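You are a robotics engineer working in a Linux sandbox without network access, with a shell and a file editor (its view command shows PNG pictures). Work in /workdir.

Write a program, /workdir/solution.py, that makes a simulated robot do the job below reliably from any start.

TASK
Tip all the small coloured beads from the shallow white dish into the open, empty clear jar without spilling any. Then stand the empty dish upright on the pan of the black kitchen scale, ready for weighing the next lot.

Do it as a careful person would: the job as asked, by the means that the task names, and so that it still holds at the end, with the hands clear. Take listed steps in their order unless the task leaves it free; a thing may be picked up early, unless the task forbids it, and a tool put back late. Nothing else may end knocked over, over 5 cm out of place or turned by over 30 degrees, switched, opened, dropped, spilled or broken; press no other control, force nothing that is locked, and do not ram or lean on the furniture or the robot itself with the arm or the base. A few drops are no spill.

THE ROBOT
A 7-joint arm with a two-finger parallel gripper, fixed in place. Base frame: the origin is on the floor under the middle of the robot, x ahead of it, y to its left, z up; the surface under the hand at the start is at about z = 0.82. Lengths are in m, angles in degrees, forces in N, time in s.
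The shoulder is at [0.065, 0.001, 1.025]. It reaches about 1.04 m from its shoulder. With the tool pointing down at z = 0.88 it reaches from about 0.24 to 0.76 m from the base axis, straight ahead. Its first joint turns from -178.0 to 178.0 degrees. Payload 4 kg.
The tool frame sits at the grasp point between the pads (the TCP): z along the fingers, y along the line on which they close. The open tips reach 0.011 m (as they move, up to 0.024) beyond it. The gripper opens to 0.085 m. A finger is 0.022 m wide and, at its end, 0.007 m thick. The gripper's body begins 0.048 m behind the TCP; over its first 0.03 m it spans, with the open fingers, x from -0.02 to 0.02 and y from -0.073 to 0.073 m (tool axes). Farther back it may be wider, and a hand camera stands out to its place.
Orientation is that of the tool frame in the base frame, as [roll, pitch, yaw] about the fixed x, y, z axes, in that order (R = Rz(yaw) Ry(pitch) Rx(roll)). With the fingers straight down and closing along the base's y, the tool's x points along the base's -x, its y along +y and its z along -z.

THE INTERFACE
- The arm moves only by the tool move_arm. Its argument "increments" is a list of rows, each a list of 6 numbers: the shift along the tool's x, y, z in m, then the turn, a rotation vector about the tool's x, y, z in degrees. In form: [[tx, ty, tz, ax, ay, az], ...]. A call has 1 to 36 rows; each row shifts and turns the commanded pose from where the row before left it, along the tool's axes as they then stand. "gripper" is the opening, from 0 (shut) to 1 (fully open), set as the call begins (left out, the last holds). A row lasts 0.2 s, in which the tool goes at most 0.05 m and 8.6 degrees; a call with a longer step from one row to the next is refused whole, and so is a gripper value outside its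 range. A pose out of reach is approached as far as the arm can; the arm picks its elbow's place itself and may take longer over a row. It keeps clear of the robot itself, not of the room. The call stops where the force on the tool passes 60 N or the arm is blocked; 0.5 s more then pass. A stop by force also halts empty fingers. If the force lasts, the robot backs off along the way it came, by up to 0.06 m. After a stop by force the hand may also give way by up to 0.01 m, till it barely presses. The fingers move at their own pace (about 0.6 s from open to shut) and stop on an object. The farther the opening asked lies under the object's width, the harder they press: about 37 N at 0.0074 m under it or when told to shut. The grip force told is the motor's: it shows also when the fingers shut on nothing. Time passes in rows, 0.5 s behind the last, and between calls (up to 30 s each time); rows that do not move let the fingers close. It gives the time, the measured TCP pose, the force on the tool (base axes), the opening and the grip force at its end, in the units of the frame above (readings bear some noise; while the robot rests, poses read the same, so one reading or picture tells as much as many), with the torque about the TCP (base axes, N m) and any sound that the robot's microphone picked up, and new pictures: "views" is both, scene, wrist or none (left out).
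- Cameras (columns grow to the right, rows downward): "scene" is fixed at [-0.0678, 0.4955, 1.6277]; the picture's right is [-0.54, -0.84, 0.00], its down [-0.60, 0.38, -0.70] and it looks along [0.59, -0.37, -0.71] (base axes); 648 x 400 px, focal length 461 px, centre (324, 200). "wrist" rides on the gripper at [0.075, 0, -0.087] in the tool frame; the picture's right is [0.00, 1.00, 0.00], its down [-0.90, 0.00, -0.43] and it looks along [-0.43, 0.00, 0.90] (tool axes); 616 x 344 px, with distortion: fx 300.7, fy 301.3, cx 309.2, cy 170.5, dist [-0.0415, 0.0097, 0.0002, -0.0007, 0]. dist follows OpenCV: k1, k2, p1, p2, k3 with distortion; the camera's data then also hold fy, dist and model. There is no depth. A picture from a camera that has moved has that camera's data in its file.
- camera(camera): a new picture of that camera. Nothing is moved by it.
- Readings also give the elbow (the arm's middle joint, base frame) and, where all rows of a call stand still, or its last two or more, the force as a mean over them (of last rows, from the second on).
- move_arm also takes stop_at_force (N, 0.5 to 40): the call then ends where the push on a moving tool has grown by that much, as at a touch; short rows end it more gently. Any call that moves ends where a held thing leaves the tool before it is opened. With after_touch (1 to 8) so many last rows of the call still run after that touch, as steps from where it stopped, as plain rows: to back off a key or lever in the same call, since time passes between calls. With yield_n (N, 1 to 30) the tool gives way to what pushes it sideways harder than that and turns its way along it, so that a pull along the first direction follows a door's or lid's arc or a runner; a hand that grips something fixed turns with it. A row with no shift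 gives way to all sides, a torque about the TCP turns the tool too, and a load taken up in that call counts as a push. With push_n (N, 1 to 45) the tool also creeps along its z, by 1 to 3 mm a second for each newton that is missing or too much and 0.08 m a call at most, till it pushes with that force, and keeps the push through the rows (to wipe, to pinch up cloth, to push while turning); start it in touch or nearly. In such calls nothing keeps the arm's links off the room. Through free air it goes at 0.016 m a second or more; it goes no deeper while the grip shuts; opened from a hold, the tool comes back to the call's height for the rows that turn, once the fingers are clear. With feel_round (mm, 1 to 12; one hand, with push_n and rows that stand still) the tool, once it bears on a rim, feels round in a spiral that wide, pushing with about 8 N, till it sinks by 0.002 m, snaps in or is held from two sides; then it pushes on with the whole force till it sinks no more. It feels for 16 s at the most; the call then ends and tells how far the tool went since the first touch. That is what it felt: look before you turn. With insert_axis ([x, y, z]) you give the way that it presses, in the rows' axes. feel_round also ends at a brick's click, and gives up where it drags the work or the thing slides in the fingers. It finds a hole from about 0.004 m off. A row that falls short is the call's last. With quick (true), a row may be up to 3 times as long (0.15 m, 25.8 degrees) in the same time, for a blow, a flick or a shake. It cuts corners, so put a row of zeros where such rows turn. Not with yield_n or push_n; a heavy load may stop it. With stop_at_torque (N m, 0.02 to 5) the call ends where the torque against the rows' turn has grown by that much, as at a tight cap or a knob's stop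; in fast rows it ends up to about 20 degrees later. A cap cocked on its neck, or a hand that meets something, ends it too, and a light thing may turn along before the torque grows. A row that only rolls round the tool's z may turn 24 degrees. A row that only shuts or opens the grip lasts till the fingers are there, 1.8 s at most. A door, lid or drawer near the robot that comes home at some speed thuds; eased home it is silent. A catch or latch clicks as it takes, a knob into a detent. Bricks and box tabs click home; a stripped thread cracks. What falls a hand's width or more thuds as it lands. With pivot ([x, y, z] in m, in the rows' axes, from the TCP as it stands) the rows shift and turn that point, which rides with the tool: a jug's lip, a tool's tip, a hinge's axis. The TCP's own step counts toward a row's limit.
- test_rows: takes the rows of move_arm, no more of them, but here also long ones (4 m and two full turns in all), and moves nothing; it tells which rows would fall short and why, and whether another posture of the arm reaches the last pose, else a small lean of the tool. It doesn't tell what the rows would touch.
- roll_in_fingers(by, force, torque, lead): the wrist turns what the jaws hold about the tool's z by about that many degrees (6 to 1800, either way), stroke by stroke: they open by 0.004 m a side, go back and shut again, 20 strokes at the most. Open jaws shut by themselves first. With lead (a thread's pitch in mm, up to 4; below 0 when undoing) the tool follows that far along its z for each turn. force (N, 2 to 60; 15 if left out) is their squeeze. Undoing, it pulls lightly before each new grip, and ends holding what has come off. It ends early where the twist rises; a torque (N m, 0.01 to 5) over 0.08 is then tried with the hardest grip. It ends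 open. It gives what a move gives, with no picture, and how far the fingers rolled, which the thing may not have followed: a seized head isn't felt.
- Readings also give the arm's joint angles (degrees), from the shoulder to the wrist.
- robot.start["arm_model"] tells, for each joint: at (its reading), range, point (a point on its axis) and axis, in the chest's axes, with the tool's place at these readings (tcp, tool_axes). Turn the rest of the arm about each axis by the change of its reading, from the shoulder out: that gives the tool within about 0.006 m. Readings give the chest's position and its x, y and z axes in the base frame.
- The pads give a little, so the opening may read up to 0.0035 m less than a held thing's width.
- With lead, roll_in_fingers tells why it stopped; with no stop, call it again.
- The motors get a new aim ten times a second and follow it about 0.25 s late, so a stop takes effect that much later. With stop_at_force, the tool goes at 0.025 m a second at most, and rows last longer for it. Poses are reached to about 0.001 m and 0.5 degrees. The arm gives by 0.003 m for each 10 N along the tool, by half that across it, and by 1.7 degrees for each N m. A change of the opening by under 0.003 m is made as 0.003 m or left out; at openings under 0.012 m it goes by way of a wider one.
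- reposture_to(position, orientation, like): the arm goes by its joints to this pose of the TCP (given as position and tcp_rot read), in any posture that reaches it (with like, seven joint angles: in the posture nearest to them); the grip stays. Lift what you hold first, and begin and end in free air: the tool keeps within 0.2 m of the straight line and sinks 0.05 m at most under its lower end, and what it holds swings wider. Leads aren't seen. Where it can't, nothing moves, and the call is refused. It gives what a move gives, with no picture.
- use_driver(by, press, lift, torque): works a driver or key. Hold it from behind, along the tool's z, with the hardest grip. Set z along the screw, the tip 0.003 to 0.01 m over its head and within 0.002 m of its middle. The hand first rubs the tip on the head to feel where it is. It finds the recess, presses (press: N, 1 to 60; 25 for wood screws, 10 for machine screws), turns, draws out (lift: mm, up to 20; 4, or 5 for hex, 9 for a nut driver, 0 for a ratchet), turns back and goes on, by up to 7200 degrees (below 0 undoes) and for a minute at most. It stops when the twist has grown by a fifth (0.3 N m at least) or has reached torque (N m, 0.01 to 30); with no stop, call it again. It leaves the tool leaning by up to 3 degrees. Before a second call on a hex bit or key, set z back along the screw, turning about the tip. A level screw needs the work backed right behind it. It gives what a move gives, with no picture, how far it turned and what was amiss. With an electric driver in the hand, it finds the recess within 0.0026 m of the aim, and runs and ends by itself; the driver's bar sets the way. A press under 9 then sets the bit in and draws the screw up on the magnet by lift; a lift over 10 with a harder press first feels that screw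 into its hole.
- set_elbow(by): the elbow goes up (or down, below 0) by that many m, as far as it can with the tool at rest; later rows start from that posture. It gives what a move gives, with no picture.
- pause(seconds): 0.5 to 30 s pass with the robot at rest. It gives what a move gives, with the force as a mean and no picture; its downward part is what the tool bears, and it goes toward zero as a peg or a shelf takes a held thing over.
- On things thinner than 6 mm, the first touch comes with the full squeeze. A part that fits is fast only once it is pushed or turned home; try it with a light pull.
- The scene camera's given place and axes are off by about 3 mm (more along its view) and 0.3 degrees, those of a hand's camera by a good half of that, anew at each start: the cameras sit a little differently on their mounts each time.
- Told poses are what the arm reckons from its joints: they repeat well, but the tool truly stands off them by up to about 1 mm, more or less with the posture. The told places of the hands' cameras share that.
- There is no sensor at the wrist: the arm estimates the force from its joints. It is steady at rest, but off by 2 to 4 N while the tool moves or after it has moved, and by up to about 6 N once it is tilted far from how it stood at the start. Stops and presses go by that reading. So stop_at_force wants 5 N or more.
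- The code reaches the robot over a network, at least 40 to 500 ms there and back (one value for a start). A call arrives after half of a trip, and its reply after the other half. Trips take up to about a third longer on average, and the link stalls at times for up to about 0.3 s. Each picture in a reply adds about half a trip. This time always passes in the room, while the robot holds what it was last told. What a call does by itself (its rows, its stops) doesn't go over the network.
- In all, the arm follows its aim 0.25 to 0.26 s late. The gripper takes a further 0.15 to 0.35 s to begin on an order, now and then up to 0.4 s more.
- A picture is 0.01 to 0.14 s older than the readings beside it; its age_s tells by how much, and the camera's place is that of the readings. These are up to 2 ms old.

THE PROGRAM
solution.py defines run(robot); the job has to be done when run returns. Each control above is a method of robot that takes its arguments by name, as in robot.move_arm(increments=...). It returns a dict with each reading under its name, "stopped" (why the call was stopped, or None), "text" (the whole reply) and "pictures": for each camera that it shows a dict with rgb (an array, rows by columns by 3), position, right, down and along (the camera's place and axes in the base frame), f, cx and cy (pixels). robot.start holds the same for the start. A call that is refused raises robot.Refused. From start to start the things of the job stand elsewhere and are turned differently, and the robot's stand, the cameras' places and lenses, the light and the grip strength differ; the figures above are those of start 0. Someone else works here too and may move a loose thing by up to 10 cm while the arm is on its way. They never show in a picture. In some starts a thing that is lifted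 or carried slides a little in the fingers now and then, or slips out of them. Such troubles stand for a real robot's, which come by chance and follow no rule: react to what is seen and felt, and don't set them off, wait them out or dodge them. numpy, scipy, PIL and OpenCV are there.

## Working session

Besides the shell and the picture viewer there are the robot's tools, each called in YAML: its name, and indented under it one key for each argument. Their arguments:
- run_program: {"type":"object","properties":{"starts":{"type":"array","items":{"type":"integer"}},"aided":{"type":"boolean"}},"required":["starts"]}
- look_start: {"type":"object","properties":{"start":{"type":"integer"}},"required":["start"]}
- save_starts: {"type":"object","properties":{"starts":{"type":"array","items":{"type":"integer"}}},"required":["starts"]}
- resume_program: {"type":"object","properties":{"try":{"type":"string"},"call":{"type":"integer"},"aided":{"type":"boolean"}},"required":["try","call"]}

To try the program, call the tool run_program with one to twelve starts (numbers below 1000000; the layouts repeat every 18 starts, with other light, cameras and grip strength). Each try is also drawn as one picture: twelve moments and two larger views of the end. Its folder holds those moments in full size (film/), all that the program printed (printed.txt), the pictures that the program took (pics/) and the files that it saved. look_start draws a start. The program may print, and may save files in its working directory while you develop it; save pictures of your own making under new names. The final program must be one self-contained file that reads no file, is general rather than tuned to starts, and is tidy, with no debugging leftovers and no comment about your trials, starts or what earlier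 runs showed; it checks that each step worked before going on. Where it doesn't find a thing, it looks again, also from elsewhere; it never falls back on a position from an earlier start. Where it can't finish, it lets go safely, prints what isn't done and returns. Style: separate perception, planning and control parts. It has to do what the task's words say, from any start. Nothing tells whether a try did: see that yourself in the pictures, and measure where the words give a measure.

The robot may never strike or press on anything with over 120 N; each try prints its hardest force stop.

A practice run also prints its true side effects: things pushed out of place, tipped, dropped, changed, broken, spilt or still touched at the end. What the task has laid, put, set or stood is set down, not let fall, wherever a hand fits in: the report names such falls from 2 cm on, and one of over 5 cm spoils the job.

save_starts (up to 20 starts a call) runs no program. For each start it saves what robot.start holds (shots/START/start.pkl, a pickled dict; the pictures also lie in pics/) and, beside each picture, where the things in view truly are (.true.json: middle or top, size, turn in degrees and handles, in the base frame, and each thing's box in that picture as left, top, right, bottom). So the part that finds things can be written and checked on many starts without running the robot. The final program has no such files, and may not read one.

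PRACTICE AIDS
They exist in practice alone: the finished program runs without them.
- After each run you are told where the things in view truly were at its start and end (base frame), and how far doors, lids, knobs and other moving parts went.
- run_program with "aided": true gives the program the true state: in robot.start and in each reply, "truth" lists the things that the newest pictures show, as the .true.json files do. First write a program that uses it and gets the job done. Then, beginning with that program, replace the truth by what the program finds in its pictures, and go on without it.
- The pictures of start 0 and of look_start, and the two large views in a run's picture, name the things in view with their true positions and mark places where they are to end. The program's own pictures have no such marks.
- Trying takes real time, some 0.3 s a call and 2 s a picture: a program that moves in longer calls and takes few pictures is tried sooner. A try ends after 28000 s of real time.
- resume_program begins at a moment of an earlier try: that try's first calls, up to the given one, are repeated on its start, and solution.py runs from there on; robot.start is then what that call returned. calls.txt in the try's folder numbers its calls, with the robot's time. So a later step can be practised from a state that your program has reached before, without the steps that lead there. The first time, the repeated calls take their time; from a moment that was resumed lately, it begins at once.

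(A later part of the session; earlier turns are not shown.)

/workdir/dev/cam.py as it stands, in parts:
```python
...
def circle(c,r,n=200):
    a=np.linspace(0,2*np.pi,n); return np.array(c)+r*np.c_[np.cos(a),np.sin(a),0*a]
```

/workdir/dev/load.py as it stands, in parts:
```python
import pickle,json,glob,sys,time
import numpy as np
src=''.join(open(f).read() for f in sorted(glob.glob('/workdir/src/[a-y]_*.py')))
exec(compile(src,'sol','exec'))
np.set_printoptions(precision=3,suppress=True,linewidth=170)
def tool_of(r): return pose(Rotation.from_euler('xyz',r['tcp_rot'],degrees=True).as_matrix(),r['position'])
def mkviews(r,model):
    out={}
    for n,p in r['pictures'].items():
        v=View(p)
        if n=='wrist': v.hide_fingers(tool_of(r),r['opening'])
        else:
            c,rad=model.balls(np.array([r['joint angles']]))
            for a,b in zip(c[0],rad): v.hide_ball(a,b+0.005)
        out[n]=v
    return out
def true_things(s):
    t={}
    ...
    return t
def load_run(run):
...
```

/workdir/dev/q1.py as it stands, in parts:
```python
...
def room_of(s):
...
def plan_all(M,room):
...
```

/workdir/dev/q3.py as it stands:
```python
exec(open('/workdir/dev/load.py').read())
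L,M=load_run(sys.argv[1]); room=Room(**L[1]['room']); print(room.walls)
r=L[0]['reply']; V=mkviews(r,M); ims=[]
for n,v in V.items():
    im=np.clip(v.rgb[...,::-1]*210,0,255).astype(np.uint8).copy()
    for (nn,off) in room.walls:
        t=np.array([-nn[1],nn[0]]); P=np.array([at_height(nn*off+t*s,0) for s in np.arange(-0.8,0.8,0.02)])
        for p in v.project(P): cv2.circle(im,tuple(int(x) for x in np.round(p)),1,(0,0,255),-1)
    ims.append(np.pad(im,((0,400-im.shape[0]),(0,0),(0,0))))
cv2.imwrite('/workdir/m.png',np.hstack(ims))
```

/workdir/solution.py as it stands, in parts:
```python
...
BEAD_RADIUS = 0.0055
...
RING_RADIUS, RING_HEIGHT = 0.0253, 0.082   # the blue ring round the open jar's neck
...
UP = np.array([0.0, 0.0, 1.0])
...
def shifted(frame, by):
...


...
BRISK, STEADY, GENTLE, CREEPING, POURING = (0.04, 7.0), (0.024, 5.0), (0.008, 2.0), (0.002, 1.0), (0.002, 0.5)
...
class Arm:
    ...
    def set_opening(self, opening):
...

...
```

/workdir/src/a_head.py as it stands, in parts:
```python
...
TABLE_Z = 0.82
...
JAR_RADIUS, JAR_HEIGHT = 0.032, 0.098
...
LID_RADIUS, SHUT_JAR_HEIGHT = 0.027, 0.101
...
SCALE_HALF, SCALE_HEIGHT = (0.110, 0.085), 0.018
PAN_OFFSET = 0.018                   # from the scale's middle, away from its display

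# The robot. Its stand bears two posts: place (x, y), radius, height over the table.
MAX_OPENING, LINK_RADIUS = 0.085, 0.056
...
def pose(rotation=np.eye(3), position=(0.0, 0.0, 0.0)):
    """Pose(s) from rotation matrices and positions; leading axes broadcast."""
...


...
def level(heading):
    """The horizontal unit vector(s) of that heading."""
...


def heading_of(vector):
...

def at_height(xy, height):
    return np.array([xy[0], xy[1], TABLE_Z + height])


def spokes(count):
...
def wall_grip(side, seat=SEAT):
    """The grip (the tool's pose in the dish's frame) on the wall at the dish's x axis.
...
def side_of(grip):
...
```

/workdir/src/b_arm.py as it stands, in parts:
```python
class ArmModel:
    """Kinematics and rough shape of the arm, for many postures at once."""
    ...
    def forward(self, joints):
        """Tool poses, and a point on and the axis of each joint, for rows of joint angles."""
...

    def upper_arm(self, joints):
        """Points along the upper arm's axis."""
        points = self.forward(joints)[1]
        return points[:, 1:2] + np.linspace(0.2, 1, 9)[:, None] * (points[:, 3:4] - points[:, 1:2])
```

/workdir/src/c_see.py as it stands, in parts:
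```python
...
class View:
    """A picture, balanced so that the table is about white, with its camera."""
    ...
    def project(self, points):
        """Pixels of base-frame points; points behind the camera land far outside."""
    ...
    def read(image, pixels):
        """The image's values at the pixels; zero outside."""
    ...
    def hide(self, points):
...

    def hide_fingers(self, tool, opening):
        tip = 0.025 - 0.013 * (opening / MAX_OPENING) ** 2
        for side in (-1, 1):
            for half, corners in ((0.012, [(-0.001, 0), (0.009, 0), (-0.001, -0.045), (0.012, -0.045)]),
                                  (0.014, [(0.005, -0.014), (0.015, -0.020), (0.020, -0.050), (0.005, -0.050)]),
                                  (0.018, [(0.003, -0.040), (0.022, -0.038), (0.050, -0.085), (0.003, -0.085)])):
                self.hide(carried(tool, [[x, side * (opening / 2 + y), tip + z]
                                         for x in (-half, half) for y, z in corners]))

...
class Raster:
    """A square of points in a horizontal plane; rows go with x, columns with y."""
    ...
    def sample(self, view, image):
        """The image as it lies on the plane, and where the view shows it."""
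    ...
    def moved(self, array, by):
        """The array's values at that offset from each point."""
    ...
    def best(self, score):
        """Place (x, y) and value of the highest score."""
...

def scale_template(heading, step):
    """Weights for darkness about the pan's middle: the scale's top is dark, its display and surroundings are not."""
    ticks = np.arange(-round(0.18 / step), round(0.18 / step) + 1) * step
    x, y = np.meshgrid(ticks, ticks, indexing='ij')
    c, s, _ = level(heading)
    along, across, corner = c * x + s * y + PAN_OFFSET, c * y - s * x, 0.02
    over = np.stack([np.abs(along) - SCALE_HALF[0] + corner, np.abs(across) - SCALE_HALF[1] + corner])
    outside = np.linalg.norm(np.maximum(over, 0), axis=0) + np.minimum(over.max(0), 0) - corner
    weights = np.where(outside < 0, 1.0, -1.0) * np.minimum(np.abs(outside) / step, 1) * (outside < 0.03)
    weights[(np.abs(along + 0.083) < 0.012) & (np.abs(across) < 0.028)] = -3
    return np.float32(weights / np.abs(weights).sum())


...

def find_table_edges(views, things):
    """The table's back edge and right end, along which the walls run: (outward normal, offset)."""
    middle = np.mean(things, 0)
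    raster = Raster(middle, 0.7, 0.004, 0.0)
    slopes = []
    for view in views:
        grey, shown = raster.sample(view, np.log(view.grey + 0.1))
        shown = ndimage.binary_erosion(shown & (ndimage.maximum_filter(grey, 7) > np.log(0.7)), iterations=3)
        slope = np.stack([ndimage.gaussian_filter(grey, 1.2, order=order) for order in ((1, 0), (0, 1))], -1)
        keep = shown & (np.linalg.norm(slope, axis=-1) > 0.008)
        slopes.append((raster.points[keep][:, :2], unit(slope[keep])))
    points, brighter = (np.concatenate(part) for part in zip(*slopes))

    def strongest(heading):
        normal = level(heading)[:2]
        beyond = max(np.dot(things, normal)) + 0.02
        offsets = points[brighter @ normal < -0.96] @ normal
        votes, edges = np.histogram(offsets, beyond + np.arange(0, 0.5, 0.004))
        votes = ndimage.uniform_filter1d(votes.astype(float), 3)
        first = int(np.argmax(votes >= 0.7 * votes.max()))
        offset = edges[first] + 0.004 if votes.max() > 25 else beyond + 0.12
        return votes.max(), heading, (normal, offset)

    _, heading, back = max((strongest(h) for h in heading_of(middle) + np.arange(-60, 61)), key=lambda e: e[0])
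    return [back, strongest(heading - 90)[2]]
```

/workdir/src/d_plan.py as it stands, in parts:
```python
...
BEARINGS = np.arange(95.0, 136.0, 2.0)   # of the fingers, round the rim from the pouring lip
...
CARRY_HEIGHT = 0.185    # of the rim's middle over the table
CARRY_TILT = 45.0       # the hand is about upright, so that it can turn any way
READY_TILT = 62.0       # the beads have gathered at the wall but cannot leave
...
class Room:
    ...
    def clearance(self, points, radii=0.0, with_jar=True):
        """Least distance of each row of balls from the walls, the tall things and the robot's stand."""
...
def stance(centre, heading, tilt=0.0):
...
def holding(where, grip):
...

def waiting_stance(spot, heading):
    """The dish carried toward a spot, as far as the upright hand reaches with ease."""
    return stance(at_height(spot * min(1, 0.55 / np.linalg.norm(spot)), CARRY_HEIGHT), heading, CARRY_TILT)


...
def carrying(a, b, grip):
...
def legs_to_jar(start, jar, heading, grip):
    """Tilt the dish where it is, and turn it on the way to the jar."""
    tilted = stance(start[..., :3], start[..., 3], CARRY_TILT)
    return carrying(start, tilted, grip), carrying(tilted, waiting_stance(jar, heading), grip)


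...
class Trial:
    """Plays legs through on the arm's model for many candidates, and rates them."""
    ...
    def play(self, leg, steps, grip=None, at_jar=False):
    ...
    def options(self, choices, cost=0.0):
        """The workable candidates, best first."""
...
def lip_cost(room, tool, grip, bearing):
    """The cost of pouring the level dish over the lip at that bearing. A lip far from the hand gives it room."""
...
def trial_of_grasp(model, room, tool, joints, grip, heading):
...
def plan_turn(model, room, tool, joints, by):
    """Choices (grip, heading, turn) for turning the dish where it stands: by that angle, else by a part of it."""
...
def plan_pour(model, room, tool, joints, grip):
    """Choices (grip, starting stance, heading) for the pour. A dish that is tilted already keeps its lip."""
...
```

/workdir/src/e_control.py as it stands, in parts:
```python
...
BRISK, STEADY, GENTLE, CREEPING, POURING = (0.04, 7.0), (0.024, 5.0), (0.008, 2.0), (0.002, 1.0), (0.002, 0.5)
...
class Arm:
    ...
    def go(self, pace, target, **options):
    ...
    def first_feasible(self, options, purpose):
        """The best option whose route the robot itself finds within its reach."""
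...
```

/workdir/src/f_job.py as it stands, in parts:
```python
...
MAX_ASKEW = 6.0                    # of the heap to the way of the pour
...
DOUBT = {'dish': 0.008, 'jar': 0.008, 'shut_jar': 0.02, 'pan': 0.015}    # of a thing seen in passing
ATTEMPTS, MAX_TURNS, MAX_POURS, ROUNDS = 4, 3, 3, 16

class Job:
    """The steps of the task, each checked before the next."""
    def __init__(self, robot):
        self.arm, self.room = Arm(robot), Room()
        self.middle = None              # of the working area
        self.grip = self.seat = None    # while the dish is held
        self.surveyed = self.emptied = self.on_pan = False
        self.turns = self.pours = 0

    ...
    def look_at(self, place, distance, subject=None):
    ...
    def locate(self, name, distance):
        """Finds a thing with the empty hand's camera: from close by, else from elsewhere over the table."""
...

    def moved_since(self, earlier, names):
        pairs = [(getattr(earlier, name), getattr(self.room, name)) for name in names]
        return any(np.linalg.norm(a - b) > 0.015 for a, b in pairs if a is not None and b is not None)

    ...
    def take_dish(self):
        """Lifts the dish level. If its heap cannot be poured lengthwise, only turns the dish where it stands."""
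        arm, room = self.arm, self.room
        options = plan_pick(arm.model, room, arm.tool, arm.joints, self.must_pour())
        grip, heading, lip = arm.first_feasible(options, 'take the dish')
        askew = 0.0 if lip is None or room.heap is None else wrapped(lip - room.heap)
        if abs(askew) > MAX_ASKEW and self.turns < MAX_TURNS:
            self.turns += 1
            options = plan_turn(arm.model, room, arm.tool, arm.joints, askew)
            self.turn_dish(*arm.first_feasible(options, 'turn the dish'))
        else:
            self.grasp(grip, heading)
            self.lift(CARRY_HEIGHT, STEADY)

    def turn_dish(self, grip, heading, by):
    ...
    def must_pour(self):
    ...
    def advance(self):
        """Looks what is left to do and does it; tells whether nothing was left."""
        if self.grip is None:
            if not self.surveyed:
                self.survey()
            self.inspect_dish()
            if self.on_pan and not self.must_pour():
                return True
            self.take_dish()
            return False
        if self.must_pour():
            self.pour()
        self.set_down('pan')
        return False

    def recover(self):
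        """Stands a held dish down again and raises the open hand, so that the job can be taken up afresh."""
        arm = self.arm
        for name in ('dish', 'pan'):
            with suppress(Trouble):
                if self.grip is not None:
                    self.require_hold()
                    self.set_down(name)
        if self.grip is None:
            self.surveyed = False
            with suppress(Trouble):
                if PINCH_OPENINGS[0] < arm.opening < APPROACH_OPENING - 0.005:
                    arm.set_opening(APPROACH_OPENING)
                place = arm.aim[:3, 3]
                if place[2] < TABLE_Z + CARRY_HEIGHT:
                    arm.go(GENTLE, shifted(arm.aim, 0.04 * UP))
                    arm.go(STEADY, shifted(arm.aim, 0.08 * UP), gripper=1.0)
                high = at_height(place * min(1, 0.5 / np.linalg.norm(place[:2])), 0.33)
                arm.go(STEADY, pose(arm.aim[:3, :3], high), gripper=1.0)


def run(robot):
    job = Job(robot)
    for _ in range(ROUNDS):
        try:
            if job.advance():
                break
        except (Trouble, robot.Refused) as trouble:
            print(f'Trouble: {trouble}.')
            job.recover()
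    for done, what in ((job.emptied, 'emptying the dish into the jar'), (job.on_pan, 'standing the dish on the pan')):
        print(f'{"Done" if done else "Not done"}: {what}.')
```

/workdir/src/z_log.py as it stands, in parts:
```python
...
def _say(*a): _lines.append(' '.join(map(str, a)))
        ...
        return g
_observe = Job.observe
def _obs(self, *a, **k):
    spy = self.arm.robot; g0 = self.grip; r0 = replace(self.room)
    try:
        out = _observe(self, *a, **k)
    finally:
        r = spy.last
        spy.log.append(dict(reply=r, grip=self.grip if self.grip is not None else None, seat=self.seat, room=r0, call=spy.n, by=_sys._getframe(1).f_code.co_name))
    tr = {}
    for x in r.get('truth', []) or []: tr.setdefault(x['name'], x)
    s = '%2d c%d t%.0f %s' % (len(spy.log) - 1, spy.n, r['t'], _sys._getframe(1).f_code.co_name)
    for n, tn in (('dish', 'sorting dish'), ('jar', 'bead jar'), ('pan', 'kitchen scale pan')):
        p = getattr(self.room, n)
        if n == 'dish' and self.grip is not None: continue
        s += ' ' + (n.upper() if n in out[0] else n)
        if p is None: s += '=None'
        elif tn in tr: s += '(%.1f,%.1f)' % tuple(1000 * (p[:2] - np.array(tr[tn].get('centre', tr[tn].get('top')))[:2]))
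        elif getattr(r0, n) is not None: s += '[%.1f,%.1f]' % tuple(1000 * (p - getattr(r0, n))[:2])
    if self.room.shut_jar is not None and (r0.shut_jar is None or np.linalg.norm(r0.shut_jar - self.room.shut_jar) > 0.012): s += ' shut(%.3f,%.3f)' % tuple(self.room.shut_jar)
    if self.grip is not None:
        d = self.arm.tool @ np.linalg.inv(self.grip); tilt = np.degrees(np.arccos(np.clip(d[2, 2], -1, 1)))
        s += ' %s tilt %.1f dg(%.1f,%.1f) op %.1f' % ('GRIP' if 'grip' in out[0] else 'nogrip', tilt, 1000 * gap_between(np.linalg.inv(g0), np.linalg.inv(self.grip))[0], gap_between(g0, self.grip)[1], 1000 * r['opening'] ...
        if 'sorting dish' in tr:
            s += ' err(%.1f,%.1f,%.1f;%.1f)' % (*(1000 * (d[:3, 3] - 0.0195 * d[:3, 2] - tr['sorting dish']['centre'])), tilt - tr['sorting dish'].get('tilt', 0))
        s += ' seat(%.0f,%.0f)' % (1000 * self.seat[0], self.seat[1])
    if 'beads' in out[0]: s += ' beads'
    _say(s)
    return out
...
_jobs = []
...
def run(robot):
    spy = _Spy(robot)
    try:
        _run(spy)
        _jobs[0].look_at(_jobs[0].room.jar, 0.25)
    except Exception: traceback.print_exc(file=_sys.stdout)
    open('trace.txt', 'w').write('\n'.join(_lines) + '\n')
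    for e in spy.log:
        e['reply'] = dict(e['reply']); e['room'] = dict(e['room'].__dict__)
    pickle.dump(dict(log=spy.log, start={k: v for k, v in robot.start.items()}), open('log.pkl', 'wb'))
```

View /workdir/m.png

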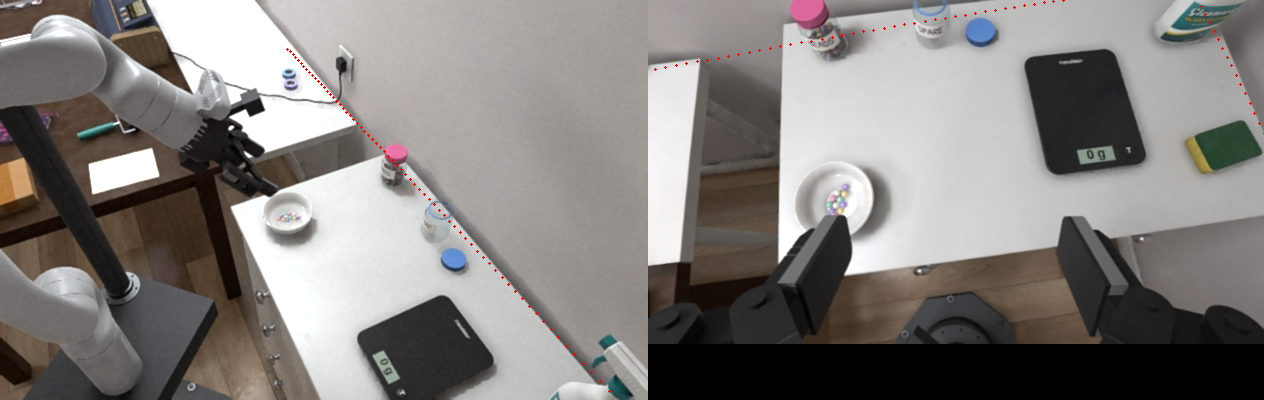

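```bash
cd /workdir && cat > dev/q4.py <<'E'
exec(open('/workdir/dev/load.py').read())
import os
cache='/workdir/dev/surveys.pkl'; S=pickle.load(open(cache,'rb')) if os.path.exists(cache) else {}
for p in sorted(glob.glob('/workdir/runs/*/log.pkl')):
    run=p.split('/')[-2]
    if run in S: continue
    try: d=pickle.load(open(p,'rb'))
    except Exception: continue
    L=d['log']
    if not L or L[0].get('by')!='survey' or len(L)<3: continue
    S[run]=(L[0]['reply'],{k:v for k,v in d['start'].items() if k!='pictures'},L[2]['room'])
pickle.dump(S,open(cache,'wb'))
out={}
for run,(r,st,room) in S.items():
    M=ArmModel(st); V=mkviews(r,M); n=int(run.split('start')[1])
    things=[room[k][:2] for k in ('dish','jar','pan','shut_jar','bottle') if room.get(k) is not None]
    W=find_table_edges(V.values(),things)
    out.setdefault(n%18,[]).append('%d:%.0f/%.3f/%.3f'%(n,heading_of(W[0][0]),W[0][1],W[1][1]))
for k in sorted(out): print(k,*out[k])
E
python dev/q4.py
python - <<'E'
import re
s=open('/workdir/src/c_see.py').read()
old=s[s.index("    def strongest(heading):"):s.index("    _, heading, back = max(")]
new='''    def strongest(heading):
        normal, along = level(heading)[:2], level(heading + 90)[:2]
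        beyond, span = max(np.dot(things, normal)) + 0.02, np.dot(things, along)
        beside = (points @ along > span.min() - 0.12) & (points @ along < span.max() + 0.12)
        offsets = points[beside & (brighter @ normal < -0.96)] @ normal
        votes, edges = np.histogram(offsets, beyond + np.arange(0, 0.5, 0.004))
        votes = ndimage.uniform_filter1d(votes.astype(float), 3)
        first = int(np.argmax(votes >= 0.7 * votes.max()))
        offset = edges[first] + 0.004 if votes.max() > 25 else beyond + 0.12
        return votes.max(), heading, (normal, offset)

'''
open('/workdir/src/c_see.py','w').write(s.replace(old,new))
E
echo; python dev/q4.py
```

```text
Traceback (most recent call last):
  File "/workdir/dev/q4.py", line 9, in <module>
    L=d['log']
      ~^^^^^^^
TypeError: list indices must be integers or slices, not str
Traceback (most recent call last):
  File "/workdir/dev/q4.py", line 9, in <module>
    L=d['log']
      ~^^^^^^^
TypeError: list indices must be integers or slices, not str
```

```bash
cd /workdir && sed -i "s/    L=d\['log'\]/    if not isinstance(d,dict): continue\n    L=d['log']/" dev/q4.py && python dev/q4.py
```

```text
numpy/_core/fromnumeric.py:3860: RuntimeWarning: Mean of empty slice.
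  return _methods._mean(a, axis=axis, dtype=dtype,
numpy/_core/_methods.py:144: RuntimeWarning: invalid value encountered in scalar divide
  ret = ret.dtype.type(ret / rcount)
Traceback (most recent call last):
  File "/workdir/dev/q4.py", line 18, in <module>
    W=find_table_edges(V.values(),things)
  File "sol", line 542, in find_table_edges
  File "sol", line 281, in __init__
IndexError: invalid index to scalar variable.
```

```bash
cd /workdir && sed -i "s/    W=find_table_edges(V.values(),things)/    if len(things)<3: continue\n    W=find_table_edges(V.values(),things)/" dev/q4.py && python dev/q4.py
```

```text
0 0:45/0.753/0.719 0:45/0.752/0.713 0:44/0.755/0.707 1800:45/0.757/0.714
1 1:45/0.757/0.676 1:45/0.757/0.675 2701:45/0.752/0.671
2 2:45/0.780/0.662 2:44/0.786/0.653 20:45/0.798/0.664 38:44/0.806/0.660
3 3:44/0.804/0.661 3:44/0.800/0.661 3603:45/0.808/0.675
4 4:45/0.854/0.611 4:45/0.852/0.611
5 5:45/0.803/0.620 5:45/0.803/0.620 5:45/0.803/0.620 5405:45/0.806/0.616
6 6:45/0.803/0.666 6:45/0.803/0.666 6:45/0.803/0.667 6306:45/0.804/0.664
7 7:45/0.805/0.611 7:45/0.805/0.611 7207:44/0.803/0.612
8 8:45/0.801/0.669 8:45/0.801/0.669 26:44/0.800/0.655 44:45/0.806/0.662
9 9:46/0.800/0.618 27:45/0.800/0.613 45:45/0.801/0.621
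10 10:45/0.758/0.696 28:46/0.748/0.688 46:45/0.753/0.670
11 11:-1/0.752/0.603 11:-1/0.752/0.603 11:-1/0.752/0.603 11:-1/0.752/0.603 8111:0/0.755/0.619
12 9012:45/0.802/0.616
13 13:45/0.796/0.672 13:45/0.796/0.672 9913:45/0.800/0.665
14 10814:46/0.853/0.726
15 11715:45/0.750/0.673
16 34:45/0.801/0.679 52:45/0.802/0.661
17 35:46/0.852/0.682 53:45/0.851/0.668
```

```bash
cd /workdir && rm dev/surveys.pkl && sed -i "s/L\[2\]\['room'\])/max((e['room'] for e in L[1:4]),key=lambda r:sum(v is not None for v in r.values())))/" dev/q4.py && python dev/q4.py | sed -n '3p;5p' && python dev/q3.py 012_start2
```

```text
2 2:45/0.780/0.662 2:44/0.786/0.653 20:45/0.798/0.664 38:44/0.806/0.660
4 4:45/0.854/0.611 4:45/0.852/0.611 4504:44/0.843/0.616Traceback (most recent call last):
  File "/workdir/dev/q3.py", line 2, in <module>
    L,M=load_run(sys.argv[1]); room=Room(**L[1]['room']); print(room.walls)
        ~~~~~~~~^^^^^^^^^^^^^
  File "<string>", line 24, in load_run
IndexError: list index out of range
```

```bash
cd /workdir && python - <<'E'
exec(open('/workdir/dev/load.py').read())
ims=[]
for run,i,n,edge in (('018_start4504',1,level(45.)[:2],0.853),('017_start38',-1,level(45.)[:2],0.803)):
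    L,M=load_run(run); v=View(L[i]['reply']['pictures']['wrist']); t=np.array([-n[1],n[0]])
    im=cv2.resize(np.clip(v.rgb[...,::-1]**0.6*230,0,255).astype(np.uint8),None,fx=1.4,fy=1.4,interpolation=cv2.INTER_CUBIC)
    for off,z,c in ((edge,0.82,(0,0,255)),(edge,0,(0,0,255)),(edge+0.03,0,(0,255,0)),(edge+0.06,0,(255,0,0))):
        P=np.array([np.r_[n*off+t*s,z] for s in np.arange(-0.8,1.2,0.04)])
        for p in v.project(P): cv2.circle(im,tuple(int(x) for x in np.round((p+.5)*1.4-.5)),1,c,-1)
    ims.append(im)
cv2.imwrite('/workdir/m.png',np.hstack(ims))
E
```

```text
(no output)
```

View /workdir/m.png

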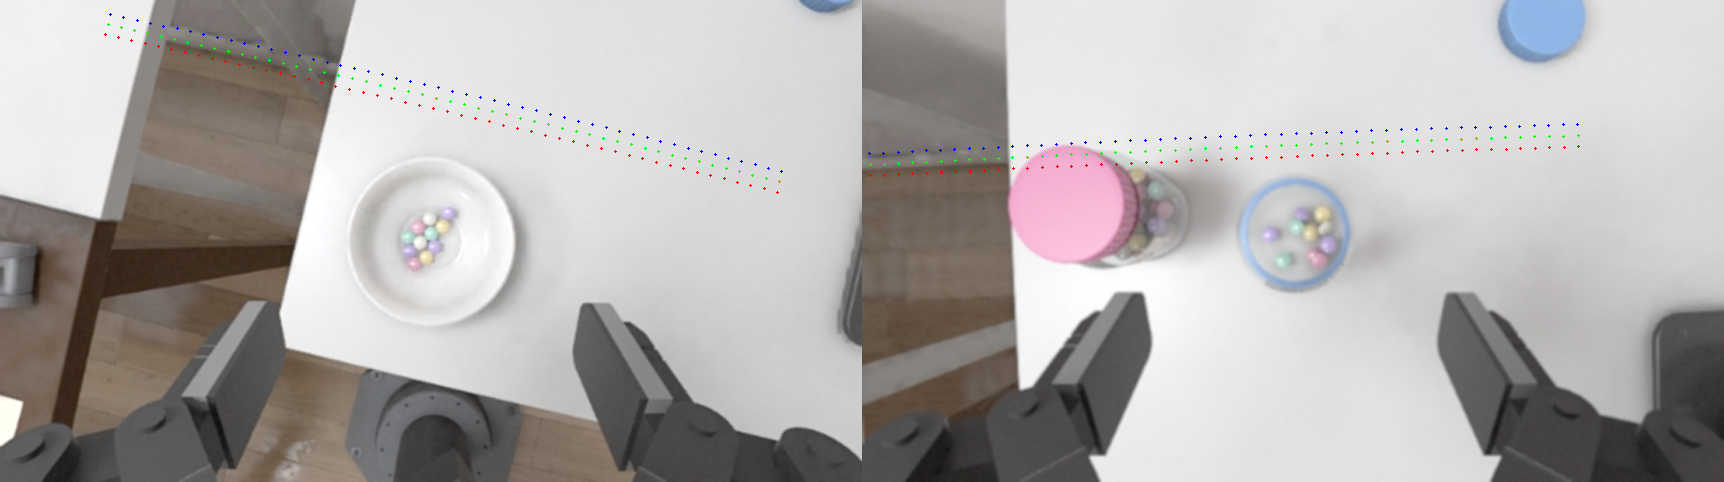

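```bash
cd /workdir && python - <<'E'
s=open('/workdir/src/a_head.py').read()
s=s.replace("""PAN_OFFSET = 0.018                   # from the scale's middle, away from its display
""","""PAN_OFFSET = 0.018                   # from the scale's middle, away from its display
WALL_GAP = 0.015                     # the skirting board keeps the table at least this far off the wall
""")
open('/workdir/src/a_head.py','w').write(s)
s=open('/workdir/src/c_see.py').read()
s=s.replace("""    return [back, strongest(heading - 90)[2]]""","""    return [(back[0], back[1] + WALL_GAP), strongest(heading - 90)[2]]""")
s=s.replace('''"""The table's back edge and right end, along which the walls run: (outward normal, offset)."""''','''"""The walls (outward normal, offset), by the table's back edge and right end, along which they run."""''').replace('def find_table_edges','def find_walls')
open('/workdir/src/c_see.py','w').write(s)
E
sed -i 's/find_table_edges/find_walls/' src/f_job.py dev/*.py
cat > dev/q5.py <<'E'
import os; os.environ['OMP_NUM_THREADS']=os.environ['OPENBLAS_NUM_THREADS']='1'
exec(open('/workdir/dev/q1.py').read().split("if __name__")[0])
def case(seed):
    rng=np.random.default_rng(seed); M,room=room_of(seed%18); n,B=room.walls[0]; t,E=room.walls[1]; B-=WALL_GAP
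    rad={'dish':0.06,'jar':0.033,'pan':0.12,'shut_jar':0.033,'bottle':0.05}
    name=('jar','dish','jar','dish','pan')[seed//18%5]; p0=getattr(room,name)
    for _ in range(200):
        p=p0.copy(); p[:2]+=level(rng.uniform(0,360))[:2]*rng.uniform(0.05,0.1); r=min(rad[name],0.08)+0.005
        ok=B-0.45+r<p[:2]@n<B-r and E-0.83+r<p[:2]@t<E-r
        ok&=all(np.linalg.norm(p[:2]-getattr(room,k)[:2])>rad[k]+rad[name]+0.01 for k in rad if k!=name and getattr(room,k) is not None)
        if ok: setattr(room,name,p); break
    return M,room,name
def one(seed):
    M,room,name=case(seed)
    try: s=plan_all(M,room)
    except RecursionError: s='loop'
    print(seed,seed%18,name,getattr(room,name)[:2],s,flush=True)
if __name__=='__main__':
    import multiprocessing as mp
    a=list(map(int,sys.argv[1:])); seeds=range(*a[1:]) if a[0]<0 else a
    with mp.get_context('fork').Pool(2) as P: P.map(one,seeds,1)
E
timeout 570 python dev/q5.py -1 0 90 > /tmp/mc1.txt; wc -l /tmp/mc1.txt; grep -E "none|noturn|loop|\[\]|TURN.*TURN" /tmp/mc1.txt
```

```text
90 /tmp/mc1.txt
2 2 jar [0.428 0.465] TURN -74/-106 m6 c0.007 h0.040 tr220 n6 || TURN -32/-32 m12 c0.046 h0.040 tr194 n19 || mis    0 side -1 h    0  | b -141 h -435 m14 c0.034 h0.041 tr357 n14 | m15 c0.071 h0.058 tr86 n14 6.1s
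12 12 jar [0.309 0.35 ] noturn 136
20 2 dish [0.305 0.325] TURN 57/81 m5 c0.014 h0.040 tr225 n5 || TURN 24/24 m7 c0.047 h0.040 tr183 n15 || mis    0 side  1 h   98  | b 141 h -48 m30 c0.041 h0.039 tr146 n20 | m38 c0.051 h0.058 tr68 n17 4.4s
32 14 dish [0.588 0.495] none
38 2 jar [0.418 0.32 ] TURN 29/74 m25 c0.009 h0.040 tr158 n3 || TURN 44/44 m6 c0.007 h0.040 tr219 n13 || mis    0 side  1 h   90  | b 141 h -55 m25 c0.040 h0.041 tr144 n21 | m40 c0.048 h0.058 tr69 n16 3.1s
56 2 dish [0.278 0.321] TURN 46/66 m20 c0.007 h0.040 tr180 n7 || TURN 20/20 m14 c0.049 h0.040 tr165 n15 || mis    0 side  1 h   82  | b 141 h -53 m35 c0.041 h0.040 tr145 n18 | m34 c0.051 h0.058 tr66 n17 4.9s
61 7 dish [0.348 0.435] TURN 58/145 m6 c0.030 h0.040 tr242 n1 || TURN 35/87 m29 c0.020 h0.040 tr166 n9 || TURN 52/52 m22 c0.012 h0.040 tr204 n20 || mis    0 side  1 h  105  | b 141 h -50 m25 c0.041 h0.040 tr136 n25 | m38 c0.048 h0.058 tr68 n16 5.9s
74 2 pan [0.614 0.013] TURN 29/74 m25 c0.009 h0.040 tr158 n3 || TURN 44/44 m6 c0.007 h0.040 tr219 n13 || mis    0 side  1 h   90  | b 141 h -45 m26 c0.040 h0.038 tr132 n19 | m44 c0.051 h0.058 tr69 n16 4.2s
```

```bash
cd /workdir && cat > dev/q2.py <<'E'
exec(open('/workdir/dev/q5.py').read().split("if __name__=='__main__'")[0])
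M,room,_=case(int(sys.argv[1])); print(room)
q=np.array([heading_of(room.dish),0,0,90,0,62,0.]); tool=M.forward(q[None])[0][0]
last={}
def op(self,ch,c=0.):
    last['t']=self; return oo(self,ch,c)
Trial.options=op
def why(T):
    sc=np.minimum.reduce([(T.margin-3)/200,T.clearance-0.006,T.headroom-0.026,(0.006-T.miss)*3]); k=np.argsort(-sc)[:3]
    return ['#%d m%.0f c%.3f h%.3f x%.3f'%(i,T.margin[i],T.clearance[i],T.headroom[i],T.miss[i]) for i in k]
heading=np.arange(-180,180,7.5)
for grip in (wall_grip(1),wall_grip(-1)):
    standing,lifted=room.standing(room.dish,heading),stance(at_height(room.dish,CARRY_HEIGHT),heading)
    t=trial_of_grasp(M,room,tool,q,grip,heading).play(carrying(standing,lifted,grip),3,grip)
    least=lip_cost(room,holding(lifted,grip)[:,None],grip,BEARINGS).min(1)
    O=t.options(range(len(heading)),least); print('side',side_of(grip),[int(heading[o.choice]) for o in O],why(t))
    for o in O[::3]:
        P=plan_pour(M,room,o.route[-1],o.joints,grip); print(heading[o.choice],len(P),why(last['t']))
E
python dev/q2.py 32; python dev/q2.py 12
```

```text
Room(dish=array([0.588, 0.495]), heap=401.0, jar=array([0.45 , 0.362, 0.   ]), pan=array([0.642, 0.133]), shut_jar=array([0.456, 0.561]), bottle=array([0.932, 0.099]), walls=[(array([0.712, 0.703]), np.float64(0.8679761464246815)), (array([ 0.703, -0.712]), np.float64(0.7002843924135732))])
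side 1.0 [-120, -127, -135] ['#7 m30 c0.032 h0.040 x0.000', '#8 m18 c0.049 h0.040 x0.000', '#6 m36 c0.017 h0.040 x0.000']
-120.0 0 ['#0 m0 c0.041 h0.041 x0.054', '#1 m0 c0.041 h0.041 x0.054', '#2 m0 c0.041 h0.041 x0.054']
side -1.0 [-52, -45, -60, -37, -30, -67, -22, -15] ['#17 m54 c0.036 h0.040 x0.000', '#18 m55 c0.053 h0.040 x0.000', '#19 m55 c0.058 h0.040 x0.000']
-52.5 0 ['#1 m0 c-0.056 h-0.041 x0.203', '#2 m0 c-0.056 h-0.108 x0.203', '#3 m0 c-0.056 h-0.123 x0.203']
-37.5 0 ['#0 m0 c-0.056 h-0.077 x0.239', '#1 m0 c-0.056 h-0.123 x0.239', '#2 m0 c-0.056 h-0.123 x0.239']
-22.5 0 ['#0 m0 c-0.056 h-0.123 x0.269', '#3 m0 c-0.007 h0.003 x0.269', '#5 m0 c0.015 h0.041 x0.269']
Room(dish=array([0.199, 0.412]), heap=171.0, jar=array([0.309, 0.35 , 0.   ]), pan=array([0.521, 0.097]), shut_jar=array([0.334, 0.523]), bottle=array([0.827, 0.122]), walls=[(array([0.698, 0.716]), np.float64(0.8156969513770085)), (array([ 0.716, -0.698]), np.float64(0.6265218200420152))])
side 1.0 [82, 75, 67] ['#34 m12 c0.010 h0.040 x0.000', '#33 m7 c0.008 h0.040 x0.000', '#35 m17 c0.007 h0.040 x0.000']
82.5 15 ['#20 m23 c0.022 h0.041 x0.000', '#19 m17 c0.022 h0.041 x0.000', '#21 m23 c0.022 h0.041 x0.000']
side -1.0 [] ['#34 m8 c-0.010 h0.040 x0.000', '#33 m13 c-0.013 h0.040 x0.000', '#35 m3 c-0.013 h0.040 x0.000']
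```

```bash
cd /workdir && python - <<'E'
def sub(path, old, new):
    s=open(path).read(); assert s.count(old)==1,(path,old,s.count(old)); open(path,'w').write(s.replace(old,new))
sub('src/a_head.py','''def at_height(xy, height):
    return np.array([xy[0], xy[1], TABLE_Z + height])
''','''def at_height(place, height):
    """The point(s) that high over the table at the place's x and y."""
    return np.insert(np.asarray(place, float)[..., :2], 2, TABLE_Z + height, axis=-1)
''')
sub('src/b_arm.py','''0.075]


    def upper_arm''','''0.075]

    def upper_arm''')
sub('src/d_plan.py','''def waiting_stance(spot, heading):
    """The dish carried toward a spot, as far as the upright hand reaches with ease."""
    return stance(at_height(spot * min(1, 0.55 / np.linalg.norm(spot)), CARRY_HEIGHT), heading, CARRY_TILT)
''','''def within(reach, spot):
    """The spot's x and y, drawn in toward the robot where they lie beyond that reach."""
    return spot[..., :2] * np.minimum(1, reach / np.linalg.norm(spot[..., :2], axis=-1, keepdims=True))


def waiting_stance(spot, heading):
    """The dish carried toward a spot, as far as the upright hand reaches with ease."""
    return stance(at_height(within(EASY_REACH, spot), CARRY_HEIGHT), heading, CARRY_TILT)
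''')
sub('src/d_plan.py','''    """Tilt the dish where it is, and turn it on the way to the jar."""
    tilted = stance(start[..., :3], start[..., 3], CARRY_TILT)
''','''    """Tilt the dish first, and turn it on the way to the jar."""
    tilted = waiting_stance(start, start[..., 3])
''')
sub('src/d_plan.py','''CARRY_TILT = 45.0 ''','''EASY_REACH = 0.55       # of the carried dish from the robot's axis
CARRY_TILT = 45.0 ''')
sub('src/f_job.py','''        if abs(askew) > MAX_ASKEW and self.turns < MAX_TURNS:
            self.turns += 1
            options = plan_turn(arm.model, room, arm.tool, arm.joints, askew)
            self.turn_dish(*arm.first_feasible(options, 'turn the dish'))
''','''        worth_turning = abs(askew) > MAX_ASKEW and self.turns < MAX_TURNS
        options = plan_turn(arm.model, room, arm.tool, arm.joints, askew) if worth_turning else []
        if options:
            self.turns += 1
            self.turn_dish(*arm.first_feasible(options, 'turn the dish'))
''')
sub('src/f_job.py','''                high = at_height(place * min(1, 0.5 / np.linalg.norm(place[:2])), 0.33)
                arm.go(STEADY, pose(arm.aim[:3, :3], high), gripper=1.0)
''','''                arm.go(STEADY, pose(arm.aim[:3, :3], at_height(within(0.5, place), 0.33)), gripper=1.0)
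''')
sub('src/f_job.py','ROUNDS = 4, 3, 3, 16','ROUNDS = 4, 4, 3, 16')
E
python dev/q5.py 32 12 & python dev/q1.py 4 14 ; wait
cat > dev/st.py <<'E'
exec(open('/workdir/dev/load.py').read())
import os
cache='/workdir/dev/ends.pkl'; S=pickle.load(open(cache,'rb')) if os.path.exists(cache) else {}
for p in sorted(glob.glob('/workdir/runs/*/log.pkl')):
    run=p.split('/')[-2]
    if run in S or run<'012': continue
    d=pickle.load(open(p,'rb')); e=d['log'][-1]
    if e['by']=='look_at': S[run]=(e['reply'],e['room'])
pickle.dump(S,open(cache,'wb')); print(len(S),list(S))
E
python dev/st.py
```

```text
12 12 jar [0.309 0.35 ] noturn 136
32 14 dish [0.588 0.495] mis    2 side -1 h  -52  | b -101 h -67 m15 c0.041 h0.041 tr305 n19 | m34 c0.049 h0.058 tr64 n19 3.6s
4 mis   -0 side  1 h  -60  | b 105 h -209 m16 c0.027 h0.040 tr191 n6 | m32 c0.095 h0.058 tr67 n18 6.8s
14 mis    2 side -1 h  -52  | b -101 h -57 m15 c0.041 h0.041 tr286 n18 | m31 c0.049 h0.058 tr70 n19 3.3s
39 ['012_start0', '012_start1', '012_start11', '012_start13', '012_start5', '012_start6', '013_start11', '013_start5', '014_start11', '015_start10', '015_start2', '015_start3', '015_start4', '015_start7', '015_start8', '016_start20', '016_start26', '016_start27', '016_start28', '016_start34', '016_start35', '017_start38', '017_start44', '017_start45', '017_start46', '017_start52', '017_start53', '018_start10814', '018_start11715', '018_start1800', '018_start2701', '018_start3603', '018_start4504', '018_start5405', '018_start6306', '018_start7207', '018_start8111', '018_start9012', '018_start9913']
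```

```bash
cd /workdir && cat > dev/st2.py <<'E'
exec(open('/workdir/dev/load.py').read())
S=pickle.load(open('/workdir/dev/ends.pkl','rb'))
def cylinder(place,radius,height): return np.concatenate([at_height(place,h)+radius*spokes(24) for h in (0,height)])
def stray(view,jar):
    raster=Raster(jar,0.2,0.0015,0.003)
    layers=[raster.sample(view,np.log(view.rgb[...,k]+0.05)) for k in range(3)]
    colour=cv2.GaussianBlur(np.dstack([l[0] for l in layers]),(0,0),1.2); shown=ndimage.binary_erosion(layers[0][1],iterations=2)
    ring=np.array([cv2.warpAffine(colour,np.float32([[1,0,o[0]],[0,1,o[1]]]),shown.shape,flags=cv2.INTER_NEAREST) for o in spokes(12)*0.012/raster.step])
    table=np.median(ring,0); spread=np.percentile(np.linalg.norm(ring-table,axis=-1),70,axis=0)
    score=(np.linalg.norm(colour-table,axis=-1)-2*spread)*shown*(table.min(-1)>np.log(0.55))
    return raster.best(score)
ims=[]
for run,(r,room) in S.items():
    v=View(r['pictures']['wrist']); v.hide_fingers(tool_of(r),r['opening'])
    v.hide(cylinder(room['jar'],JAR_RADIUS,JAR_HEIGHT-0.015))
    if room['shut_jar'] is not None: v.hide(cylinder(room['shut_jar'],JAR_RADIUS+0.01,SHUT_JAR_HEIGHT))
    p,val=stray(v,room['jar']); c=v.project(at_height(p,0.003))
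    im=cv2.getRectSubPix(np.clip(v.rgb[...,::-1]*200,0,255).astype(np.uint8),(60,60),tuple(map(float,c))); im=cv2.resize(im,None,fx=2,fy=2)
    cv2.putText(im,run.replace('start',''),(1,10),0,0.4,(0,0,255),1); cv2.putText(im,'%.2f'%val,(1,116),0,0.5,(0,0,255),1); ims.append((val,im))
ims=[i for v,i in sorted(ims,key=lambda x:-x[0])][:26]
cv2.imwrite('/workdir/m.png',np.vstack([np.hstack(ims[:13]),np.hstack(ims[13:26])]))
E
python dev/st2.py
```

```text
(no output)
```

View /workdir/m.png

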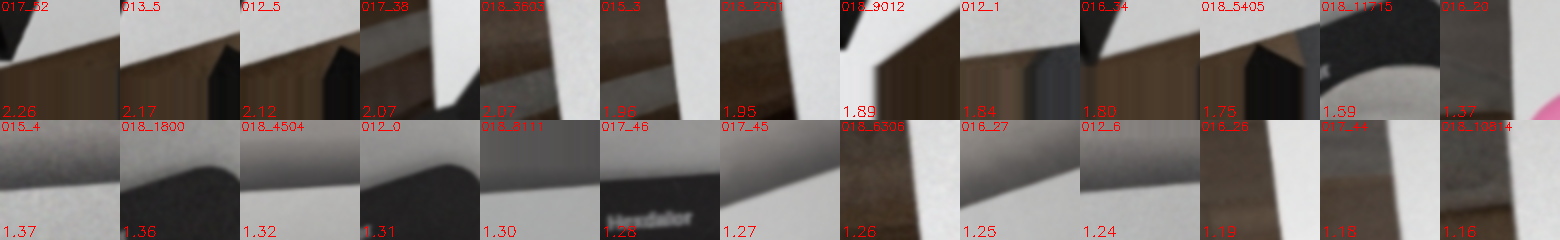

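```bash
cd /workdir && python - <<'E'
s=open('dev/st2.py').read()
a=s.index("    table=np.median"); b=s.index("    return raster.best")
s=s[:a]+'''    score=np.linalg.norm(colour-ring,axis=-1).min(0)*shown*(ring.mean(-1).min(0)>np.log(0.4))
'''+s[b:]
open('dev/st2.py','w').write(s)
E
python dev/st2.py
```

```text
(no output)
```

View /workdir/m.png

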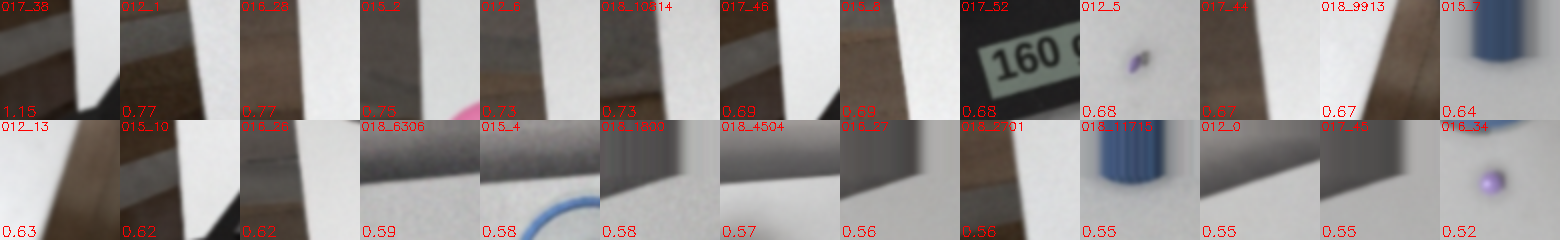

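```bash
cd /workdir && python - <<'E'
s=open('dev/st2.py').read()
a=s.index("def stray"); b=s.index("ims=[]")
s=s[:a]+'''def stray(view,jar):
    raster=Raster(jar,0.2,0.0015,0.003)
    planes=[raster.sample(view,view.rgb[...,k]) for k in range(3)]
    shown=ndimage.binary_erosion(planes[0][1],iterations=2)
    bead=0
    for plane,_ in planes:
        plane=ndimage.gaussian_filter(plane,1.0)
        ring=np.ma.array([raster.moved(plane,0.012*out) for out in spokes(12)],mask=[raster.moved(shown,0.012*out)==0 for out in spokes(12)])
        score=ring.min(0)-plane-ring.ptp(0)
        bead=np.maximum(bead,np.where(shown&(ring.count(0)>7),score.filled(0),0))
    return raster.best(bead)
'''+s[b:]
open('dev/st2.py','w').write(s)
E
python dev/st2.py
```

```text
(no output)
```

View /workdir/m.png

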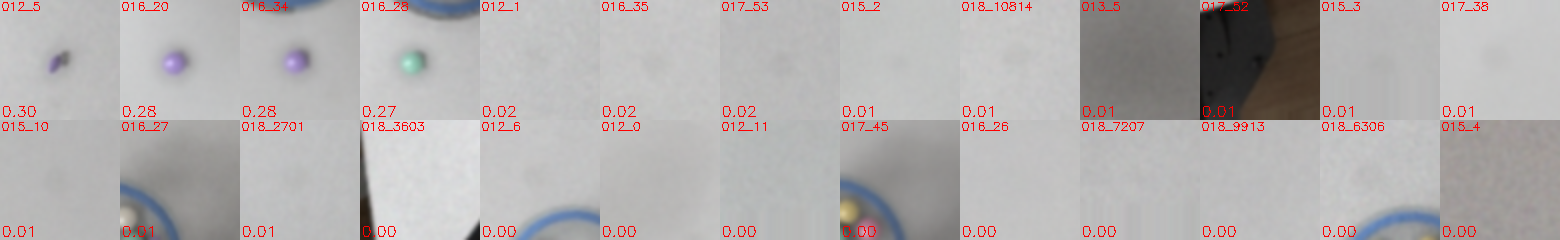

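```bash
cd /workdir && python - <<'E'
def sub(path, old, new):
    s=open(path).read(); assert s.count(old)==1,(path,old,s.count(old)); open(path,'w').write(s.replace(old,new))
sub('src/c_see.py','''def scale_template(heading, step):''','''def find_stray(view, near, half):
    """A bead (x, y) that lies on the bare table, as a small spot darker in some colour than all round it, or None."""
    raster, score = Raster(near, half, 0.0015, BEAD_RADIUS / 2), 0
    around = 2.2 * BEAD_RADIUS * spokes(12)
    for channel in cv2.split(view.rgb):
        plane, shown = raster.sample(view, channel)
        plane, shown = ndimage.gaussian_filter(plane, 1.0), ndimage.binary_erosion(shown, iterations=2)
        ring = np.ma.array([raster.moved(plane, by) for by in around],
                           mask=[raster.moved(shown, by) == 0 for by in around])
        score = np.maximum(score, (ring.min(0) - ring.ptp(0) - plane).filled(0) * shown * (ring.count(0) > 7))
    centre, value = raster.best(score)
    return centre if value > 0.07 else None


def scale_template(heading, step):''')
sub('src/c_see.py','''    def hide_fingers(self''','''    def hide_post(self, place, radius, height):
        self.hide(np.concatenate([at_height(place, z) + radius * spokes(24) for z in (0, height)]))

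    def hide_fingers(self''')
sub('src/f_job.py','''    def moved_since(self''','''    def inspect_jar(self):
        """Looks down at the jar: has a bead gone beside it?"""
        room, view = self.room, self.locate('jar', 0.28)[1]['wrist']
        view.hide_post(room.jar, JAR_RADIUS, RING_HEIGHT)
        if room.shut_jar is not None:
            view.hide_post(room.shut_jar, JAR_RADIUS + 0.01, SHUT_JAR_HEIGHT)
        self.unspilled = find_stray(view, room.jar, 0.2) is None

    def moved_since(self''')
sub('src/f_job.py','self.surveyed = self.emptied = self.on_pan = False','self.surveyed = self.emptied = self.unspilled = self.on_pan = False')
sub('src/f_job.py','''            if self.on_pan and not self.must_pour():
                return True
''','''            if self.on_pan and not self.must_pour():
                self.inspect_jar()
                return True
''')
sub('src/f_job.py','''    for done, what in ((job.emptied, 'emptying the dish into the jar'), (job.on_pan, 'standing the dish on the pan')):
        print(''','''    for done, what in ((job.emptied, 'emptying the dish into the jar'), (job.on_pan, 'standing the dish on the pan'),
                       (job.unspilled, 'making sure that no bead lies beside the jar')):
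        print(''')
sub('src/z_log.py','''        _jobs[0].look_at(_jobs[0].room.jar, 0.25)
''','')
E
cat > dev/exp4.py <<'E'

# fake troubles, chosen by the layout (told by the true place of the dish)
_MODES = MODES
_ob2 = Job.observe
_fake = dict(n=0, on=None, done=False)
def _fobs(self, *a, **k):
    by = _sys._getframe(1).f_code.co_name
    if 'mode' not in _fake:
        _fake['mode'] = None
    F = _fake
    if F['mode'] is None and self.room.dish is not None:
        F['mode'] = min(_MODES, key=lambda m: np.linalg.norm(self.room.dish - m[0]))[1:]; _say('  FAKE', F['mode'])
    if F['mode'] is None or F['done']: return _ob2(self, *a, **k)
    name, off, until, count = F['mode']; off = np.array(off)
    if name == 'slip':
        if by == until:
            F['n'] += 1
            if F['n'] == count:
                F['done'] = True; arm = self.arm
                arm.go(GENTLE, shifted(arm.aim, off[0] * UP)); arm.set_opening(0.016); arm.go(GENTLE, shifted(arm.aim, 0.04 * UP)); arm.set_opening(0.0)
        return _ob2(self, *a, **k)
    if by == until:
        F['n'] += 1
        if F['n'] == count:
            F['done'] = True; _say('  FAKE ends'); return _ob2(self, *a, **k)
    if F['on'] is not None: setattr(self.room, name, F['on'])
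    out = _ob2(self, *a, **k)
    p = getattr(self.room, name)
    if p is not None and self.surveyed:
        F['on'] = p; q = p.copy(); q[:2] += off; setattr(self.room, name, q)
        if until == 'never' and by == 'grasp':
            F['n'] += 1; F['done'] = F['n'] == 2
    return out
Job.observe = _fobs
E
python - <<'E'
s=open('/workdir/src/z_log.py').read().replace("by=_sys._getframe(1).f_code.co_name))","by=_by()))").replace("r['t'], _sys._getframe(1).f_code.co_name)","r['t'], _by())")
s=s.replace("_observe = Job.observe","def _by():\n    f = _sys._getframe(2)\n    return (f.f_back if f.f_code.co_name == '_fobs' else f).f_code.co_name\n_observe = Job.observe")
open('/workdir/src/z_log.py','w').write(s)
E
cat > /tmp/modes.py <<'E'

MODES = [((0.371,0.343),'dish',(0.06,-0.07),'grasp',1), ((0.364,0.475),'dish',(-0.05,-0.06),'grasp',2),
         ((0.346,0.293),'dish',(0.012,0.02),'never',0), ((0.251,0.436),'jar',(0.07,-0.06),'pour',1),
         ((0.467,0.015),'jar',(-0.03,-0.06),'tip',1), ((0.271,0.346),'pan',(-0.05,0.08),'set_down',1),
         ((0.546,0.429),'pan',(0.0,0.07),'set_down',2), ((0.269,0.43),'slip',(0.01,),'lift',1)]
E
cat src/[a-z]_*.py /tmp/modes.py dev/exp4.py > solution.py && python -c "import solution"
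```

```text
(no output)
```

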